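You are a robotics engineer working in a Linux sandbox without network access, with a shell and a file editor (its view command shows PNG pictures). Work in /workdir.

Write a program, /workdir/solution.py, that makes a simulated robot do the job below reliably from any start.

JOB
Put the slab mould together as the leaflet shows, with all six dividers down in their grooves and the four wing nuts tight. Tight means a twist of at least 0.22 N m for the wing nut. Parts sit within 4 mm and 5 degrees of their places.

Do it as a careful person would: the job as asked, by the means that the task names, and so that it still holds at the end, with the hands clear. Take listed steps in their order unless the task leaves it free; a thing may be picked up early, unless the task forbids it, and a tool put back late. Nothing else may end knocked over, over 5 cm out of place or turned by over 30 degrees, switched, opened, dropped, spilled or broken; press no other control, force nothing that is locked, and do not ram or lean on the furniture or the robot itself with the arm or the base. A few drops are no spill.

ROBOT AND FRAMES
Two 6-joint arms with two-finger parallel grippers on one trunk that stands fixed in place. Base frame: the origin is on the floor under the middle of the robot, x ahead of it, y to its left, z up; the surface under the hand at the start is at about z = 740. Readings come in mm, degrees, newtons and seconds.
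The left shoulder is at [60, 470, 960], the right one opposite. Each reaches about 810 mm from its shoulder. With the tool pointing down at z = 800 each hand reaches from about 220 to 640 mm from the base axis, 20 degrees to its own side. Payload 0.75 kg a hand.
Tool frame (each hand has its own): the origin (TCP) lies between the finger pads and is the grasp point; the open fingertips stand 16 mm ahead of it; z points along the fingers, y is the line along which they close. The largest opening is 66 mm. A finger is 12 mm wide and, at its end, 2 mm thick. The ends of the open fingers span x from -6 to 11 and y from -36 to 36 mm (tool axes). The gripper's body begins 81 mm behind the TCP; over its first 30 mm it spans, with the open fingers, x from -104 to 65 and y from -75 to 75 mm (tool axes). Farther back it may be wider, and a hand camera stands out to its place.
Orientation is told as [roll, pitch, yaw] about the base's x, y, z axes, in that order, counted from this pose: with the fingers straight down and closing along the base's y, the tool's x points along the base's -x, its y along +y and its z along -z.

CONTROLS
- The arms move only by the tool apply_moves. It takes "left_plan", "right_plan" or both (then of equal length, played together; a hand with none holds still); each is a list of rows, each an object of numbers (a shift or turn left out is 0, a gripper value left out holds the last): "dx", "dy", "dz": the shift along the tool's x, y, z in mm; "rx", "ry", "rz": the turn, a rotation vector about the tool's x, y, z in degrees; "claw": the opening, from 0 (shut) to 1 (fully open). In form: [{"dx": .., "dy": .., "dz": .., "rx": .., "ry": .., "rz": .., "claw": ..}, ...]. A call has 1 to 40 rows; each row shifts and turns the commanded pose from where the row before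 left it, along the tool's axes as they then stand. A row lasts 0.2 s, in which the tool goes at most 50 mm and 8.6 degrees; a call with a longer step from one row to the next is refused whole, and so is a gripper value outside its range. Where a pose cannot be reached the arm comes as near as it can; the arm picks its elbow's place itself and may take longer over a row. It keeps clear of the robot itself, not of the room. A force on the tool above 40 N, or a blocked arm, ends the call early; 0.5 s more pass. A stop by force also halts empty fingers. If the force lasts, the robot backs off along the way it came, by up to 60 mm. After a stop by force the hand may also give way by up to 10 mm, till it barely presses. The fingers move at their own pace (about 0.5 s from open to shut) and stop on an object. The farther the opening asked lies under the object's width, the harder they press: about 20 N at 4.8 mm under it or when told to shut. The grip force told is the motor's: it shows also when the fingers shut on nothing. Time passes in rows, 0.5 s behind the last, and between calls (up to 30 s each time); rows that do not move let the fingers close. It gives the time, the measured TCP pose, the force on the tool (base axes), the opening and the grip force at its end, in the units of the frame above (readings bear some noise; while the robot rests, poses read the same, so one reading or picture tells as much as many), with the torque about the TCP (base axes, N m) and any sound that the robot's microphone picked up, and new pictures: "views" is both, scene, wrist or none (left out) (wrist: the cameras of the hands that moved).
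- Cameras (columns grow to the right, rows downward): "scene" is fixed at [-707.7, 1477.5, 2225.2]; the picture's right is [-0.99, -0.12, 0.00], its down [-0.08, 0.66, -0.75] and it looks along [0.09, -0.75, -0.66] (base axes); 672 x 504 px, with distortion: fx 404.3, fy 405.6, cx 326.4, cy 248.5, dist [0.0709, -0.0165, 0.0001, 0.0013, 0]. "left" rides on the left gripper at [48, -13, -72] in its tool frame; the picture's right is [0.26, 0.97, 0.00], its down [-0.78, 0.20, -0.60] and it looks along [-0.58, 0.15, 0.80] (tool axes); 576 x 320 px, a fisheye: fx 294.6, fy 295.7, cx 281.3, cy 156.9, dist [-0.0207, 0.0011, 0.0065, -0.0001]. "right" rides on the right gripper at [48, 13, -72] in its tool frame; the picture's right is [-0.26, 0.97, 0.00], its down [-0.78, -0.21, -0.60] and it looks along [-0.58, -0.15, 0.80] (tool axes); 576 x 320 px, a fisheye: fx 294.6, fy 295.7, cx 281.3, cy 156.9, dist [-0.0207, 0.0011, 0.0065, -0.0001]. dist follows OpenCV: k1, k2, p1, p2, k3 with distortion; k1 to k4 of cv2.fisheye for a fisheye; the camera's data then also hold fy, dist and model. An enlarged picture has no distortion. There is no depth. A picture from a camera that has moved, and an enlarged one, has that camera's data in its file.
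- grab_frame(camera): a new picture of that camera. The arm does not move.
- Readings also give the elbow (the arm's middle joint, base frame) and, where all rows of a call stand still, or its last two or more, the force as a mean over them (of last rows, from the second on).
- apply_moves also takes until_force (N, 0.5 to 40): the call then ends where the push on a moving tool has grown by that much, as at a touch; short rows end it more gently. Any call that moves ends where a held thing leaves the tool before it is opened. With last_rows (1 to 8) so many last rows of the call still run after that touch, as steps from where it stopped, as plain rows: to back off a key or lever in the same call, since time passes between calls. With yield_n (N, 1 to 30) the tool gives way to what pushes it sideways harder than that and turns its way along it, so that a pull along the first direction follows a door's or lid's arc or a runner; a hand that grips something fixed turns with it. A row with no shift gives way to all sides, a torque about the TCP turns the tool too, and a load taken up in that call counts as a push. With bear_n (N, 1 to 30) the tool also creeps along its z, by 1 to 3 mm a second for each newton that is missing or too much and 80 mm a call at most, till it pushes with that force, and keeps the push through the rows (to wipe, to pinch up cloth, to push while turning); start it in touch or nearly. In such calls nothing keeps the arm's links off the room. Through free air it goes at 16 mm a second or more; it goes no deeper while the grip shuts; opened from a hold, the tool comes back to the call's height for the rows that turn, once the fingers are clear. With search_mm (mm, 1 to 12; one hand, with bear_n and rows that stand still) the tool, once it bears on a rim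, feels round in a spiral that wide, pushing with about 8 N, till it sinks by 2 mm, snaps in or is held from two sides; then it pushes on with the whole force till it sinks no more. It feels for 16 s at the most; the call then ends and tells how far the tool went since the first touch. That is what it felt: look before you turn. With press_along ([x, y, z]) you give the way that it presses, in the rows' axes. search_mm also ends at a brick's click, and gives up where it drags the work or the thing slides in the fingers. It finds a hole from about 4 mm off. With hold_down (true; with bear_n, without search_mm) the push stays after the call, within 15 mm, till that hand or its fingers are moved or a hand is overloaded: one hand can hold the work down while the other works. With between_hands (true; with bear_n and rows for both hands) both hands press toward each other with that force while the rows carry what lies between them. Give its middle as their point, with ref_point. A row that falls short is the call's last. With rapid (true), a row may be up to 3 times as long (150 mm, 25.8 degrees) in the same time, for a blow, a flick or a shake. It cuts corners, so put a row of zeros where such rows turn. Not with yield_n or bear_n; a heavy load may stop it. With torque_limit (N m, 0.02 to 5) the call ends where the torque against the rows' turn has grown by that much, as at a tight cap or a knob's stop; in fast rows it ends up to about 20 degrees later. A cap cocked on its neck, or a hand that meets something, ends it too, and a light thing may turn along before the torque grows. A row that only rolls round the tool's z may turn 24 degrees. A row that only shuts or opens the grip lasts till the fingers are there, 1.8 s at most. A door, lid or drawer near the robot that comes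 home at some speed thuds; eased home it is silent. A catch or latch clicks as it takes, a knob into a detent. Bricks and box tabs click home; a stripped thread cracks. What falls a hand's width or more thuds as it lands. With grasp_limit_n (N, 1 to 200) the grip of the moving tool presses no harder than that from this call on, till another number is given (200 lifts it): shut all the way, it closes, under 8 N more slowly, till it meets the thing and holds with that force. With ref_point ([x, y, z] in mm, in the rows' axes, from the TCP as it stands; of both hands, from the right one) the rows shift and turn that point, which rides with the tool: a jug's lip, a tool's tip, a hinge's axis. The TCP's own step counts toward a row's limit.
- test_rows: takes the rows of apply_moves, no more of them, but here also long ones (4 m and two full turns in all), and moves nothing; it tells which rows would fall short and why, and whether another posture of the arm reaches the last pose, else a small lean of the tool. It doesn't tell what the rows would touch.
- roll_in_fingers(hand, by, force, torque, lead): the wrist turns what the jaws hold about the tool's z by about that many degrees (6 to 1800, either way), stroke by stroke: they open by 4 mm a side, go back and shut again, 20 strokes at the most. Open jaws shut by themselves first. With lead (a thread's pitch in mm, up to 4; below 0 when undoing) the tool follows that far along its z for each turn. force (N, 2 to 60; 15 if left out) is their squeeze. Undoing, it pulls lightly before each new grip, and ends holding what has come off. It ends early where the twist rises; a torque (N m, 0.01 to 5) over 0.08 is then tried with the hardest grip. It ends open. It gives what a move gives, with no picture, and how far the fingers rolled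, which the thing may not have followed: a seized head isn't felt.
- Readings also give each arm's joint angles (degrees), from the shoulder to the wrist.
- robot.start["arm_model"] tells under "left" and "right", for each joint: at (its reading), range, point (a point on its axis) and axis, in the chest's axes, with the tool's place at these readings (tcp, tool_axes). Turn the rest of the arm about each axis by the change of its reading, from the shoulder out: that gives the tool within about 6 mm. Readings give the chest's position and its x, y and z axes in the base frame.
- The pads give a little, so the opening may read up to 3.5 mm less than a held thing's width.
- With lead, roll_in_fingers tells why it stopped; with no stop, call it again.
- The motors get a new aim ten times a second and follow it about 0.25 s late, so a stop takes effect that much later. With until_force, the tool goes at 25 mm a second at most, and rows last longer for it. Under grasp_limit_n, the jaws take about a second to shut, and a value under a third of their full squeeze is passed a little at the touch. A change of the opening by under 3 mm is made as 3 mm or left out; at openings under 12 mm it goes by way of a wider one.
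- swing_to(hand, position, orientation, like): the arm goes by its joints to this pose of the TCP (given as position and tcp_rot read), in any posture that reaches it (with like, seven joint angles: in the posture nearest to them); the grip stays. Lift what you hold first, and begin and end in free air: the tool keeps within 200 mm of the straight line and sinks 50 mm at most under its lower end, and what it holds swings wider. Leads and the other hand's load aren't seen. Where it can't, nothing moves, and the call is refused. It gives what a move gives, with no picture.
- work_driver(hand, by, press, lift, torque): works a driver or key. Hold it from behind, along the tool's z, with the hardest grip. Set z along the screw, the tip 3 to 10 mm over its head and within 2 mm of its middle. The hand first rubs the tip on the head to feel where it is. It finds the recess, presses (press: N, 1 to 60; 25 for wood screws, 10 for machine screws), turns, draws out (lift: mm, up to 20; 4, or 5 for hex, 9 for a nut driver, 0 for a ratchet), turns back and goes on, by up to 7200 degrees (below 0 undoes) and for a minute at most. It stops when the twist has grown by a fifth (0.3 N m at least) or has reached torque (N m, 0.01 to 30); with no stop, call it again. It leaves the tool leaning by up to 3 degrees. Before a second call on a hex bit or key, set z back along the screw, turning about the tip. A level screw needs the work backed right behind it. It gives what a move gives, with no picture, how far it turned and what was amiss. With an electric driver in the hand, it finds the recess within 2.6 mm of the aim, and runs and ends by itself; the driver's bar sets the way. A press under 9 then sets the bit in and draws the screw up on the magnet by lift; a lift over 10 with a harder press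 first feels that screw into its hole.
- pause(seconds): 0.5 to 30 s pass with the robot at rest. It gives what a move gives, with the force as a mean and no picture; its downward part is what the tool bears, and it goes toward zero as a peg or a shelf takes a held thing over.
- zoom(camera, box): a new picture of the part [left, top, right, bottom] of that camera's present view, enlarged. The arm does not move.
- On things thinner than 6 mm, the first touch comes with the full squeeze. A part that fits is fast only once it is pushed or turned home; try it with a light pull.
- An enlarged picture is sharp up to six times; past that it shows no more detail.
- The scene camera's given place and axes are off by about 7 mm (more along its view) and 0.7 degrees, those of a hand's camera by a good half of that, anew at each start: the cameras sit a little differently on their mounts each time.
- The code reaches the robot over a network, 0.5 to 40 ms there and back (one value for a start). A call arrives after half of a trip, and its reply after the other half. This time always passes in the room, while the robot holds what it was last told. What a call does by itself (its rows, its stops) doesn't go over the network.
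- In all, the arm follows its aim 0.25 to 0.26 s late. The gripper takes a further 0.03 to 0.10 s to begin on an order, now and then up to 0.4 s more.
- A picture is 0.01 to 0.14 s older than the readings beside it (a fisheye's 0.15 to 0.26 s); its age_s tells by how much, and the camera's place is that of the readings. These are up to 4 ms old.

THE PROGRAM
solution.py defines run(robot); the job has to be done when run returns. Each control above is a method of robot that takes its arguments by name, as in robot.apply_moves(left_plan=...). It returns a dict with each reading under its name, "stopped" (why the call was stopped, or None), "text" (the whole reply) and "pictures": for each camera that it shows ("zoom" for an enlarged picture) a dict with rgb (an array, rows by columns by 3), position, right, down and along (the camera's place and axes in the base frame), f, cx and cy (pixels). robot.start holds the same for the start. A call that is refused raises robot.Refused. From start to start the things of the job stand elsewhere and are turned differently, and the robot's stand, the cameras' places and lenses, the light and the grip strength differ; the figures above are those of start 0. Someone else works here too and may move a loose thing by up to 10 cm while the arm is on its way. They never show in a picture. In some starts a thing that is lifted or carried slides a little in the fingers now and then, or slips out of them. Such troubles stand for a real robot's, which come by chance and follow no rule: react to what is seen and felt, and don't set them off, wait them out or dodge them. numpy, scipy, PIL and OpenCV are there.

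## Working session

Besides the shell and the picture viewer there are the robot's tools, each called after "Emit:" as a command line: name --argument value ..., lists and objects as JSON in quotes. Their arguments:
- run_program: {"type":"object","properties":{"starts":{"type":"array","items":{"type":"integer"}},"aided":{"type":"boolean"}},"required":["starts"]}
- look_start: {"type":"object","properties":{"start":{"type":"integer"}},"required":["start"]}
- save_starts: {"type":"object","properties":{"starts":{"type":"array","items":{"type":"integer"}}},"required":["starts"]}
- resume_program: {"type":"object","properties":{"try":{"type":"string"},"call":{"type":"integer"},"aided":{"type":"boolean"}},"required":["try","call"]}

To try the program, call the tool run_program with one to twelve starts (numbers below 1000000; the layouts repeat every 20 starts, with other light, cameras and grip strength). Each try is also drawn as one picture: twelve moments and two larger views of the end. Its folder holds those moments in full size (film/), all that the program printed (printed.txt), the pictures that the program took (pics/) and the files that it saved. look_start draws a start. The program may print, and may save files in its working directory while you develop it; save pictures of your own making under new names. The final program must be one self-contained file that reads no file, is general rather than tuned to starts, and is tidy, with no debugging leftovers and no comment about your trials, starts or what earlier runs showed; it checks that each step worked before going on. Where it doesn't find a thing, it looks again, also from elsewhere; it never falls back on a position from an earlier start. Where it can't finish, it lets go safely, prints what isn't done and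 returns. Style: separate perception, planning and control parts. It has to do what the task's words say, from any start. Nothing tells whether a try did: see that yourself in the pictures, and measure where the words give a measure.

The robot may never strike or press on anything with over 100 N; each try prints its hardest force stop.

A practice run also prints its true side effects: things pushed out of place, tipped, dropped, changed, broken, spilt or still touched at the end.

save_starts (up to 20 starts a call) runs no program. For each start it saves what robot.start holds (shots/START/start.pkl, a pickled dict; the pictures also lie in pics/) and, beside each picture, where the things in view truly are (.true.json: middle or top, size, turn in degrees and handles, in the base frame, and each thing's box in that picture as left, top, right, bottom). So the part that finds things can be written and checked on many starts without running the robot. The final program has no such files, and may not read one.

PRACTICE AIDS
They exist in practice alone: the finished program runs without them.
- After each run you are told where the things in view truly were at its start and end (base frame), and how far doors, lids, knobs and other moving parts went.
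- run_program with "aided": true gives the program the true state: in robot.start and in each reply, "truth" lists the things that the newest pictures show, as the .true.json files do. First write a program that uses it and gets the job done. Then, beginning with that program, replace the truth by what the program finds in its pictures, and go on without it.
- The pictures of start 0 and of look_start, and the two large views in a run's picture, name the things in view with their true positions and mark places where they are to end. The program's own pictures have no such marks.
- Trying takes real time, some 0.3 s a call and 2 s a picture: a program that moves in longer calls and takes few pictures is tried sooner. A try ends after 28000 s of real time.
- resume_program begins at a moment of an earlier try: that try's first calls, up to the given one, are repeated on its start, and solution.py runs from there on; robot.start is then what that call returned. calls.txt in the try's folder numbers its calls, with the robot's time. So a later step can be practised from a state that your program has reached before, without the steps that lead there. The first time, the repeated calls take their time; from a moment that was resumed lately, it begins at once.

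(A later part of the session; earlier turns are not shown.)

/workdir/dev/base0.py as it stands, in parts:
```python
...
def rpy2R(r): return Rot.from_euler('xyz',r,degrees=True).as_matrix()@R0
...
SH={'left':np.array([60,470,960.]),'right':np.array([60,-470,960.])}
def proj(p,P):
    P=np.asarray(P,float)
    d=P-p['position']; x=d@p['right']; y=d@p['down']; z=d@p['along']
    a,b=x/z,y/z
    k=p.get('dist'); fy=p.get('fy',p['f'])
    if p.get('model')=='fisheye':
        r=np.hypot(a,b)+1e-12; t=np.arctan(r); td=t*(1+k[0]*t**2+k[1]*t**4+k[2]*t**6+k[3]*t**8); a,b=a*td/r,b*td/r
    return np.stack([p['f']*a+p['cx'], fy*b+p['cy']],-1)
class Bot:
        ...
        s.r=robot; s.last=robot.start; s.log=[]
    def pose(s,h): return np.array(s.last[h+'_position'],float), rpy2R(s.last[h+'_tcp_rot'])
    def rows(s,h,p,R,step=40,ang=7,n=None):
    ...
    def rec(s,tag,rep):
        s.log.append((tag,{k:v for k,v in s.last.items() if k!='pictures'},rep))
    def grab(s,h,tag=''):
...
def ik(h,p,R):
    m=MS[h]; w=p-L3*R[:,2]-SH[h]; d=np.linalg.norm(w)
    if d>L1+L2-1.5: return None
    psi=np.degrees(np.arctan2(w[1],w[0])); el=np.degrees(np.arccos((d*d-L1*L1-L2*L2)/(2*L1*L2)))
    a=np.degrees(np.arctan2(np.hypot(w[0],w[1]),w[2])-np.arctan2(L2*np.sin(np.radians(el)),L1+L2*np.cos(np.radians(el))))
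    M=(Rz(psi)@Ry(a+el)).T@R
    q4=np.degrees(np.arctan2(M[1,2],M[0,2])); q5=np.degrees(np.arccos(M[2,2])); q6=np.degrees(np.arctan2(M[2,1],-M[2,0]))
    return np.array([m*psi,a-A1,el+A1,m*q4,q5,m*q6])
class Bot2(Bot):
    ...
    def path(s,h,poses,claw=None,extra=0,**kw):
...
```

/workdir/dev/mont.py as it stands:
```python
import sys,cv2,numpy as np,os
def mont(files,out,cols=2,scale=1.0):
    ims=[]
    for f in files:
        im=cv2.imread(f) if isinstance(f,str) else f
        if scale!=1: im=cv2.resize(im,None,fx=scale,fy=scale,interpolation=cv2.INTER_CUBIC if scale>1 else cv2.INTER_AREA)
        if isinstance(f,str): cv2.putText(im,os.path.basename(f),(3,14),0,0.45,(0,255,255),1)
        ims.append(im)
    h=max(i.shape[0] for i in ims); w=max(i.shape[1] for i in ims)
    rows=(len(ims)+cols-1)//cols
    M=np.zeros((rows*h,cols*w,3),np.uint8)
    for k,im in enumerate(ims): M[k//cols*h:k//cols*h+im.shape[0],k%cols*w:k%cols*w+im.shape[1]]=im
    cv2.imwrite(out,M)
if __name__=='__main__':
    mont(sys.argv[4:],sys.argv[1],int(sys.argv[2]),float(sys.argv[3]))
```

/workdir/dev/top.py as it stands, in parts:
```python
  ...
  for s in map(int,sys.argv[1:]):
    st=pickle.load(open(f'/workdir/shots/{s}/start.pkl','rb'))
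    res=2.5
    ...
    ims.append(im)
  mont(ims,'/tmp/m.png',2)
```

Emit:
run_program --starts '[0,9,12]' --aided true

```text
start 0: the program ran to its end; ended at 294 s after 197 calls; force stops 0; side effects: none; picture: runs/007_start0/film.png
truly, at the start (base frame, mm): slab mould base middle [455.0, 31.0, 780.0], turned -86.0 degrees; mould side middle [412.0, 411.0, 775.0], turned 3.0 degrees; mould end middle [471.0, 318.0, 775.0], turned 3.0 degrees; long divider middle [379.0, -191.0, 775.0], turned 5.0 degrees; mould side middle [414.0, 361.0, 775.0], turned 3.0 degrees; mould end middle [474.0, 274.0, 775.0], turned 3.0 degrees; long divider middle [382.0, -230.0, 775.0], turned 5.0 degrees; short divider middle [385.0, -270.0, 775.0], turned 5.0 degrees; short divider middle [389.0, -310.0, 775.0], turned 5.0 degrees; short divider middle [392.0, -350.0, 775.0], turned 5.0 degrees; short divider middle [396.0, -390.0, 775.0], turned 5.0 degrees; wing nut middle [348.0, 314.0, 762.0], turned 3.0 degrees; wing nut middle [351.0, 267.0, 762.0], turned 3.0 degrees; wing nut middle [292.0, 311.0, 762.0], turned 3.0 degrees; wing nut middle [273.0, 242.0, 758.0], turned -9.0 degrees; divider holder middle [387.0, -290.0, 752.0], turned -85.0 degrees
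truly, at the end (base frame, mm): slab mould base middle [455.0, 31.0, 780.0], turned -86.0 degrees; mould side middle [412.0, 411.0, 775.0], turned 3.0 degrees; mould end middle [471.0, 318.0, 775.0], turned 3.0 degrees; long divider middle [379.0, -191.0, 775.0], turned 5.0 degrees; mould side middle [414.0, 361.0, 775.0], turned 3.0 degrees; mould end middle [474.0, 274.0, 775.0], turned 3.0 degrees; long divider middle [382.0, -230.0, 775.0], turned 5.0 degrees; short divider middle [385.0, -270.0, 775.0], turned 5.0 degrees; short divider middle [389.0, -310.0, 775.0], turned 5.0 degrees; short divider middle [392.0, -350.0, 775.0], turned 5.0 degrees; short divider middle [396.0, -390.0, 775.0], turned 5.0 degrees; wing nut middle [348.0, 314.0, 762.0], turned 3.0 degrees; wing nut middle [351.0, 267.0, 762.0], turned 3.0 degrees; wing nut middle [292.0, 311.0, 762.0], turned 3.0 degrees; wing nut middle [273.0, 242.0, 758.0], turned -9.0 degrees; divider holder middle [387.0, -290.0, 752.0], turned -85.0 degrees
left [61.9 25.6 58.1  0.  97.7 61.6] [61.91 25.56 58.27 -0.04 97.52 61.7 ]
right [40.5  7.3 79.9  0.  93.9 40.2] [40.54  7.34 79.91  0.05 93.89 40.24]

start 9: the program ran to its end; ended at 292 s after 197 calls; force stops 0; side effects: none; picture: runs/007_start9/film.png
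truly, at the start (base frame, mm): slab mould base middle [473.0, 72.0, 780.0], turned -83.0 degrees; mould side middle [429.0, 466.0, 775.0], turned 0.0 degrees; mould end middle [484.0, 370.0, 775.0], turned 0.0 degrees; long divider middle [472.0, -152.0, 775.0], turned 0.0 degrees; mould side middle [429.0, 416.0, 775.0], turned 0.0 degrees; mould end middle [484.0, 326.0, 775.0], turned 0.0 degrees; long divider middle [472.0, -192.0, 775.0], turned 0.0 degrees; short divider middle [472.0, -232.0, 775.0], turned 0.0 degrees; short divider middle [472.0, -272.0, 775.0], turned 0.0 degrees; short divider middle [472.0, -312.0, 775.0], turned 0.0 degrees; short divider middle [472.0, -352.0, 775.0], turned 0.0 degrees; wing nut middle [361.0, 372.0, 762.0], turned 0.0 degrees; wing nut middle [361.0, 325.0, 762.0], turned 0.0 degrees; wing nut middle [304.0, 372.0, 762.0], turned 0.0 degrees; wing nut middle [304.0, 325.0, 762.0], turned 0.0 degrees; divider holder middle [472.0, -252.0, 752.0], turned -90.0 degrees
truly, at the end (base frame, mm): slab mould base middle [473.0, 72.0, 780.0], turned -83.0 degrees; mould side middle [429.0, 466.0, 775.0], turned 0.0 degrees; mould end middle [484.0, 370.0, 775.0], turned 0.0 degrees; long divider middle [472.0, -152.0, 775.0], turned 0.0 degrees; mould side middle [429.0, 416.0, 775.0], turned 0.0 degrees; mould end middle [484.0, 326.0, 775.0], turned 0.0 degrees; long divider middle [472.0, -192.0, 775.0], turned 0.0 degrees; short divider middle [472.0, -232.0, 775.0], turned 0.0 degrees; short divider middle [472.0, -272.0, 775.0], turned 0.0 degrees; short divider middle [472.0, -312.0, 775.0], turned 0.0 degrees; short divider middle [472.0, -352.0, 775.0], turned 0.0 degrees; wing nut middle [361.0, 372.0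, 762.0], turned 0.0 degrees; wing nut middle [361.0, 325.0, 762.0], turned 0.0 degrees; wing nut middle [304.0, 372.0, 762.0], turned 0.0 degrees; wing nut middle [304.0, 325.0, 762.0], turned 0.0 degrees; wall holder middle [429.0, 396.0, 752.0], turned -90.0 degrees
left [60.9 19.2 64.6  0.1 97.6 60.6] [60.87 19.19 64.62  0.02 97.58 60.67]
right [41.5 10.9 81.1  0.2 89.3 41.2] [41.48 10.83 81.14  0.13 89.24 41.27]

start 12: the program ran to its end; ended at 293 s after 197 calls; force stops 0; side effects: none; picture: runs/007_start12/film.png
truly, at the start (base frame, mm): slab mould base middle [489.0, 130.0, 780.0], turned -85.0 degrees; mould side middle [467.0, 490.0, 775.0], turned -4.0 degrees; mould end middle [515.0, 390.0, 775.0], turned -4.0 degrees; long divider middle [480.0, -90.0, 775.0], turned 3.0 degrees; mould side middle [463.0, 440.0, 775.0], turned -4.0 degrees; mould end middle [512.0, 346.0, 775.0], turned -4.0 degrees; long divider middle [482.0, -130.0, 775.0], turned 3.0 degrees; short divider middle [484.0, -170.0, 775.0], turned 3.0 degrees; short divider middle [486.0, -210.0, 775.0], turned 3.0 degrees; short divider middle [488.0, -250.0, 775.0], turned 3.0 degrees; short divider middle [490.0, -290.0, 775.0], turned 3.0 degrees; wing nut middle [392.0, 401.0, 762.0], turned -4.0 degrees; wing nut middle [337.0, 397.0, 758.0], turned 176.0 degrees; wing nut middle [463.0, 524.0, 751.0], turned -3.0 degrees; wing nut middle [312.0, 326.0, 749.0], turned 149.0 degrees; divider holder middle [485.0, -190.0, 752.0], turned -87.0 degrees
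truly, at the end (base frame, mm): slab mould base middle [489.0, 130.0, 780.0], turned -85.0 degrees; mould side middle [467.0, 490.0, 775.0], turned -4.0 degrees; mould end middle [515.0, 390.0, 775.0], turned -4.0 degrees; long divider middle [480.0, -90.0, 775.0], turned 3.0 degrees; mould side middle [463.0, 440.0, 775.0], turned -4.0 degrees; mould end middle [512.0, 346.0, 775.0], turned -4.0 degrees; long divider middle [482.0, -130.0, 775.0], turned 3.0 degrees; short divider middle [484.0, -170.0, 775.0], turned 3.0 degrees; short divider middle [486.0, -210.0, 775.0], turned 3.0 degrees; short divider middle [488.0, -250.0, 775.0], turned 3.0 degrees; short divider middle [490.0, -290.0, 775.0], turned 3.0 degrees; wing nut middle [392.0, 401.0, 762.0], turned -4.0 degrees; wing nut middle [337.0, 397.0, 758.0], turned 176.0 degrees; wing nut middle [463.0, 524.0, 751.0], turned -3.0 degrees; wing nut middle [312.0, 326.0, 749.0], turned 149.0 degrees; wall holder middle [462.0, 420.0, 752.0], turned -94.0 degrees
left [49.7  4.4 78.9  0.1 97.9 49.5] [49.73  4.35 79.    0.02 97.85 49.53]
right [53.1 22.  69.9  0.1 89.3 52.7] [53.14 21.95 70.01  0.03 89.32 52.73]
```

```bash
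ls /workdir/runs
```

```text
002_start1
003_start0
005_start0
006_start0
007_start0
007_start12
007_start9
```

```bash
cd /workdir/runs/007_start0/pics; Z=($(ls *zoom.png)); echo ${Z[@]}; python3 /workdir/dev/mont.py /tmp/m1.png 3 0.75 ${Z[@]:0:3} ${Z[3]} ${Z[4]} ${Z[6]}
cd /workdir; cat > /tmp/fr.py <<'EOF'
import sys,pickle,numpy as np
sys.path.insert(0,'/workdir/dev')
from base0 import *
for s in (0,9,12):
    log,tr=pickle.load(open(f'/workdir/runs/007_start{s}/log.pkl','rb'))
    print('start',s,len(tr))
    Q=np.array([ik(t[0],*t[3]) for t in tr]); Qr=np.array([t[2] for t in tr]); C=np.array([t[1] for t in tr])
    print('ik-vs-joint',(Q-Qr).mean(0),(Q-Qr).std(0))
    for name,sl in (('far',slice(12,52)),('near',slice(53,93)),('calL',slice(93,116)),('calR',slice(116,139))):
        print(name)
        for j in range(6):
            idx=np.arange(len(tr))[sl]; dq=Qr[idx,j]-Qr[idx-1,j]; e=C[idx,j]-Qr[idx,j]
            up=dq>0.15; dn=dq<-0.15; st=~up&~dn
            f=lambda m:f"n={m.sum():2d} {e[m].mean():5.2f}±{e[m].std():4.2f}" if m.any() else '-'
            print('  j',j,'up',f(up),'| down',f(dn),'| still',st.sum(), (e[st].min().round(2),e[st].max().round(2)) if st.any() else '')
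EOF
python3 /tmp/fr.py | sed 's/np.float64//g'
```

```text
005_zoom.png 008_zoom.png 012_zoom.png 018_zoom.png 021_zoom.png 025_zoom.png 028_zoom.png
start 0 139
ik-vs-joint [ 0.01 -0.    0.02 -0.03 -0.04  0.07] [0.03 0.04 0.05 0.05 0.06 0.05]
far
  j 0 up n=13  0.23±0.11 | down n=14 -0.24±0.14 | still 13 ((-0.18), (0.3))
  j 1 up n= 3  0.34±0.07 | down n= 7 -1.33±0.08 | still 30 ((-1.31), (0.47))
  j 2 up n=17  0.59±0.24 | down n=16 -0.31±0.30 | still 7 ((-0.33), (0.5))
  j 3 up n=15 -0.21±0.12 | down n=18 -0.59±0.13 | still 7 ((-0.69), (-0.24))
  j 4 up n=15 -0.15±0.26 | down n=18 -0.29±0.16 | still 7 ((-0.3), (0.05))
  j 5 up n=19  0.55±0.17 | down n=15 -0.07±0.18 | still 6 ((0.03), (0.53))
near
  j 0 up n= 9  0.43±0.10 | down n=12 -0.25±0.14 | still 19 ((-0.23), (0.6))
  j 1 up n=11  0.43±0.13 | down n=10 -0.60±0.13 | still 19 ((-0.92), (0.62))
  j 2 up n=14  0.25±0.25 | down n=16 -0.67±0.18 | still 10 ((-0.51), (0.3))
  j 3 up n=18 -0.84±0.13 | down n=19 -1.20±0.12 | still 3 ((-1.58), (-0.82))
  j 4 up n=16 -0.15±0.17 | down n=19 -0.37±0.21 | still 5 ((-0.54), (-0.18))
  j 5 up n=14  1.20±0.23 | down n=19  0.61±0.22 | still 7 ((0.57), (1.34))
calL
  j 0 up n=12  0.31±0.25 | down n=11 -0.04±0.13 | still 0 
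  j 1 up n=10  0.58±0.22 | down n=12 -0.35±0.31 | still 1 ((-0.41), (-0.41))
  j 2 up n=13  0.09±0.25 | down n=10 -0.80±0.33 | still 0 
  j 3 up n=10 -0.53±0.24 | down n=13 -0.69±0.23 | still 0 
  j 4 up n=13  0.08±0.33 | down n=10  0.09±0.18 | still 0 
  j 5 up n=13  0.70±0.24 | down n=10  0.14±0.18 | still 0 
calR
  j 0 up n=10  0.14±0.07 | down n=12 -0.10±0.13 | still 1 ((-0.23), (-0.23))
  j 1 up n=10 -0.23±0.48 | down n=13 -1.05±0.32 | still 0 
  j 2 up n=13  0.63±0.21 | down n= 9  0.60±1.00 | still 1 ((-0.29), (-0.29))
  j 3 up n=11 -0.11±0.28 | down n=12 -0.17±0.28 | still 0 
  j 4 up n=13 -0.31±0.41 | down n=10 -0.13±0.17 | still 0 
  j 5 up n=10  0.33±0.19 | down n=13 -0.45±0.24 | still 0 
start 9 139
ik-vs-joint [ 0.01 -0.01  0.02 -0.03 -0.04  0.06] [0.03 0.04 0.06 0.05 0.06 0.05]
far
  j 0 up n=14  0.14±0.11 | down n=14 -0.21±0.11 | still 12 ((-0.11), (0.43))
  j 1 up n= 6  0.42±0.20 | down n= 7 -1.00±0.14 | still 27 ((-1.24), (0.57))
  j 2 up n=13  0.34±0.20 | down n=15 -0.60±0.30 | still 12 ((-0.61), (0.73))
  j 3 up n=17 -0.22±0.16 | down n=21 -0.46±0.15 | still 2 ((-0.35), (-0.34))
  j 4 up n=14  0.09±0.25 | down n=17 -0.17±0.23 | still 9 ((-0.18), (0.24))
  j 5 up n=18  0.53±0.15 | down n=15 -0.20±0.17 | still 7 ((-0.14), (0.73))
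near
  j 0 up n=14  0.33±0.11 | down n=14 -0.10±0.14 | still 12 ((-0.16), (0.49))
  j 1 up n=11  0.34±0.14 | down n=11 -0.49±0.33 | still 18 ((-0.7), (0.58))
  j 2 up n=14  0.31±0.14 | down n=13 -0.63±0.17 | still 13 ((-0.84), (0.38))
  j 3 up n=16 -0.88±0.11 | down n=21 -1.17±0.17 | still 3 ((-1.12), (-0.57))
  j 4 up n=16 -0.12±0.20 | down n=19 -0.30±0.12 | still 5 ((-0.55), (-0.08))
  j 5 up n=15  1.20±0.22 | down n=17  0.68±0.21 | still 8 ((0.42), (1.3))
calL
  j 0 up n=12  0.33±0.23 | down n=11  0.03±0.13 | still 0 
  j 1 up n=11  0.32±0.42 | down n=12 -0.49±0.20 | still 0 
  j 2 up n=13  0.29±0.18 | down n=10 -0.63±0.33 | still 0 
  j 3 up n=10 -0.54±0.33 | down n=13 -0.60±0.27 | still 0 
  j 4 up n=13  0.06±0.20 | down n=10 -0.09±0.27 | still 0 
  j 5 up n=13  0.71±0.32 | down n=10  0.26±0.32 | still 0 
calR
  j 0 up n=10  0.24±0.11 | down n=12 -0.21±0.10 | still 1 ((-0.05), (-0.05))
  j 1 up n=10 -0.20±0.77 | down n=13 -0.97±0.35 | still 0 
  j 2 up n=13  0.50±0.24 | down n=10  0.48±1.45 | still 0 
  j 3 up n=11 -0.25±0.34 | down n=12 -0.27±0.27 | still 0 
  j 4 up n=13 -0.22±0.77 | down n=10 -0.23±0.22 | still 0 
  j 5 up n=10  0.37±0.21 | down n=13 -0.35±0.29 | still 0 
start 12 139
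ik-vs-joint [ 0.01 -0.    0.01 -0.02 -0.03  0.07] [0.04 0.04 0.06 0.05 0.06 0.05]
far
  j 0 up n=15  0.19±0.07 | down n=14 -0.22±0.08 | still 11 ((-0.11), (0.43))
  j 1 up n= 5  0.09±0.08 | down n= 8 -1.41±0.11 | still 27 ((-1.34), (0.14))
  j 2 up n=17  0.77±0.23 | down n=15 -0.11±0.20 | still 8 ((0.17), (1.1))
  j 3 up n=17  0.12±0.15 | down n=19 -0.30±0.11 | still 4 ((-0.24), (0.05))
  j 4 up n=14 -0.31±0.21 | down n=19 -0.46±0.20 | still 7 ((-0.65), (-0.08))
  j 5 up n=20  0.43±0.23 | down n=15 -0.26±0.20 | still 5 ((-0.27), (0.59))
near
  j 0 up n=13  0.28±0.13 | down n=15 -0.25±0.09 | still 12 ((-0.15), (0.34))
  j 1 up n=11  0.31±0.12 | down n=10 -0.68±0.08 | still 19 ((-0.7), (0.53))
  j 2 up n=14  0.41±0.17 | down n=12 -0.52±0.10 | still 14 ((-0.54), (0.58))
  j 3 up n=19 -0.47±0.20 | down n=21 -0.81±0.13 | still 0 
  j 4 up n=17 -0.23±0.15 | down n=21 -0.40±0.16 | still 2 ((-0.28), (-0.18))
  j 5 up n=16  0.76±0.26 | down n=16  0.22±0.24 | still 8 ((0.03), (1.03))
calL
  j 0 up n=12  0.27±0.20 | down n=11 -0.04±0.11 | still 0 
  j 1 up n=10  0.32±0.07 | down n=13 -0.49±0.26 | still 0 
  j 2 up n=13  0.30±0.14 | down n=10 -0.49±0.18 | still 0 
  j 3 up n=10 -0.16±0.26 | down n=13 -0.36±0.24 | still 0 
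  j 4 up n=13 -0.03±0.16 | down n=10 -0.20±0.21 | still 0 
  j 5 up n=13  0.61±0.22 | down n=10 -0.10±0.24 | still 0 
calR
  j 0 up n=10  0.24±0.09 | down n=12 -0.14±0.09 | still 1 ((0.15), (0.15))
  j 1 up n=10  0.01±0.27 | down n=13 -1.03±0.30 | still 0 
  j 2 up n=13  0.39±0.29 | down n=10  0.07±0.51 | still 0 
  j 3 up n=11 -0.52±0.23 | down n=12 -0.57±0.29 | still 0 
  j 4 up n=13  0.02±0.24 | down n=10  0.01±0.18 | still 0 
  j 5 up n=10  0.59±0.27 | down n=13 -0.23±0.22 | still 0 
```

View /tmp/m1.png

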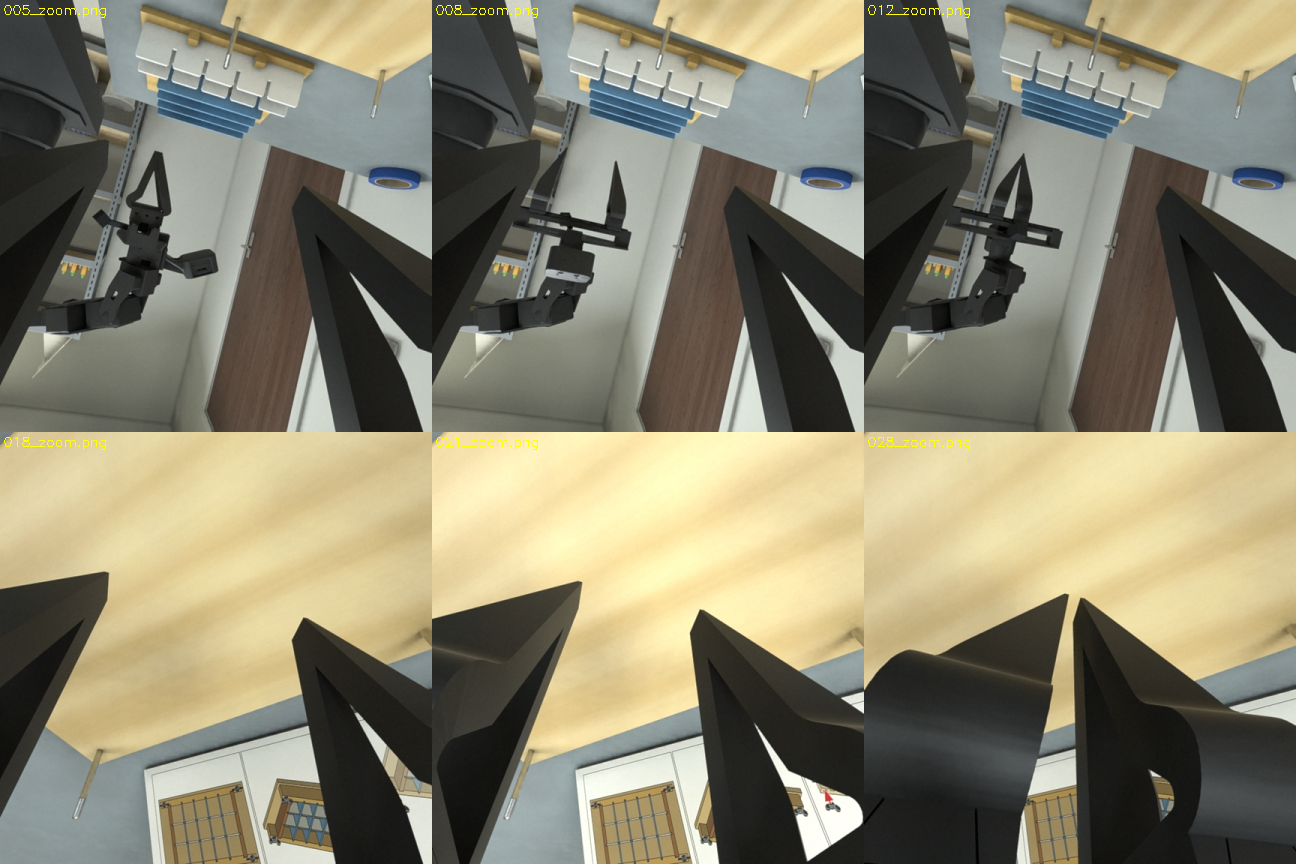

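```bash
cd /workdir; cat > /tmp/a.py <<'EOF'
import sys,pickle,numpy as np,cv2
sys.path.insert(0,'/workdir/dev')
from base0 import *
from mont import mont
for s in (0,1,2,3,12):
    st=pickle.load(open(f'shots/{s}/start.pkl','rb'))
    for h in SH:
        p=st['pictures'][h]; R=rpy2R(st[h+'_tcp_rot'])
        print(s,h,R.T@(p['position']-st[h+'_position']),(R.T@p['right']).round(3).tolist(),(R.T@p['along']).round(3).tolist(),p['f'],p['fy'],p['cx'],p['cy'],p['dist'].tolist())
log,tr=pickle.load(open('runs/007_start0/log.pkl','rb'))
ims=[]
for tag,l,r in log:
    if tag=='fingers' and 'zoom' in r['pictures']:
        p=r['pictures']['zoom']; print(l['left_finger_gap'],p['f'],p['cx'],p['cy'])
        im=(255*(p['rgb'][...,::-1]/255.)**0.6).astype('u1')[150:400,0:576]
        im=cv2.resize(im,None,fx=2.5,fy=2.5,interpolation=cv2.INTER_CUBIC)
        for x in range(0,576,20): cv2.line(im,(int(x*2.5+.75),0),(int(x*2.5+.75),8),(0,0,255),1); cv2.putText(im,str(x),(int(x*2.5)-8,20),0,.35,(0,0,255),1)
        for y in range(160,400,20): cv2.line(im,(0,int((y-150)*2.5+.75)),(8,int((y-150)*2.5+.75)),(0,0,255),1); cv2.putText(im,str(y),(10,int((y-150)*2.5)+4),0,.35,(0,0,255),1)
        ims.append(im)
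mont([ims[0],ims[2]],'/tmp/m.png',1)
l=[x for x in log if x[0]=='other' and 'zoom' in x[2]['pictures']]
ims=[cv2.resize((255*(x[2]['pictures']['zoom']['rgb'][...,::-1]/255.)**0.5).astype('u1')[180:460,50:330],None,fx=2,fy=2,interpolation=cv2.INTER_CUBIC) for x in l]
mont(ims,'/tmp/m1.png',3)
EOF
python3 /tmp/a.py
```

```text
0 left [ 48.21 -13.34 -72.89] [0.255, 0.967, -0.001] [-0.576, 0.153, 0.803] 294.6 295.7 281.3 156.9 [-0.0207, 0.0011, 0.0065, -0.0001]
0 right [ 47.48  13.05 -73.03] [-0.256, 0.967, 0.0] [-0.577, -0.153, 0.802] 294.6 295.7 281.3 156.9 [-0.0207, 0.0011, 0.0065, -0.0001]
1 left [ 48.3  -12.43 -72.65] [0.257, 0.967, 0.001] [-0.576, 0.152, 0.803] 294.6 295.7 281.3 156.9 [-0.0207, 0.0011, 0.0065, -0.0001]
1 right [ 49.31  12.89 -72.95] [-0.256, 0.967, 0.0] [-0.577, -0.153, 0.802] 294.6 295.7 281.3 156.9 [-0.0207, 0.0011, 0.0065, -0.0001]
2 left [ 48.09 -12.   -72.27] [0.255, 0.967, -0.0] [-0.575, 0.152, 0.804] 294.6 295.7 281.3 156.9 [-0.0207, 0.0011, 0.0065, -0.0001]
2 right [ 48.97  12.8  -72.86] [-0.256, 0.967, -0.001] [-0.576, -0.152, 0.803] 294.6 295.7 281.3 156.9 [-0.0207, 0.0011, 0.0065, -0.0001]
3 left [ 48.75 -13.14 -72.58] [0.256, 0.967, 0.0] [-0.578, 0.153, 0.801] 294.6 295.7 281.3 156.9 [-0.0207, 0.0011, 0.0065, -0.0001]
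3 right [ 48.22  11.68 -72.93] [-0.255, 0.967, -0.001] [-0.578, -0.152, 0.802] 294.6 295.7 281.3 156.9 [-0.0207, 0.0011, 0.0065, -0.0001]
12 left [ 48.17 -13.43 -72.65] [0.256, 0.967, -0.001] [-0.577, 0.153, 0.802] 294.6 295.7 281.3 156.9 [-0.0207, 0.0011, 0.0065, -0.0001]
12 right [ 47.02  12.75 -72.98] [-0.257, 0.966, -0.001] [-0.578, -0.152, 0.802] 294.6 295.7 281.3 156.9 [-0.0207, 0.0011, 0.0065, -0.0001]
66.0 413.2 272.3 281.7
40.0 413.2 272.3 281.7
20.1 413.2 272.3 281.7
4.0 413.2 272.3 281.7
```

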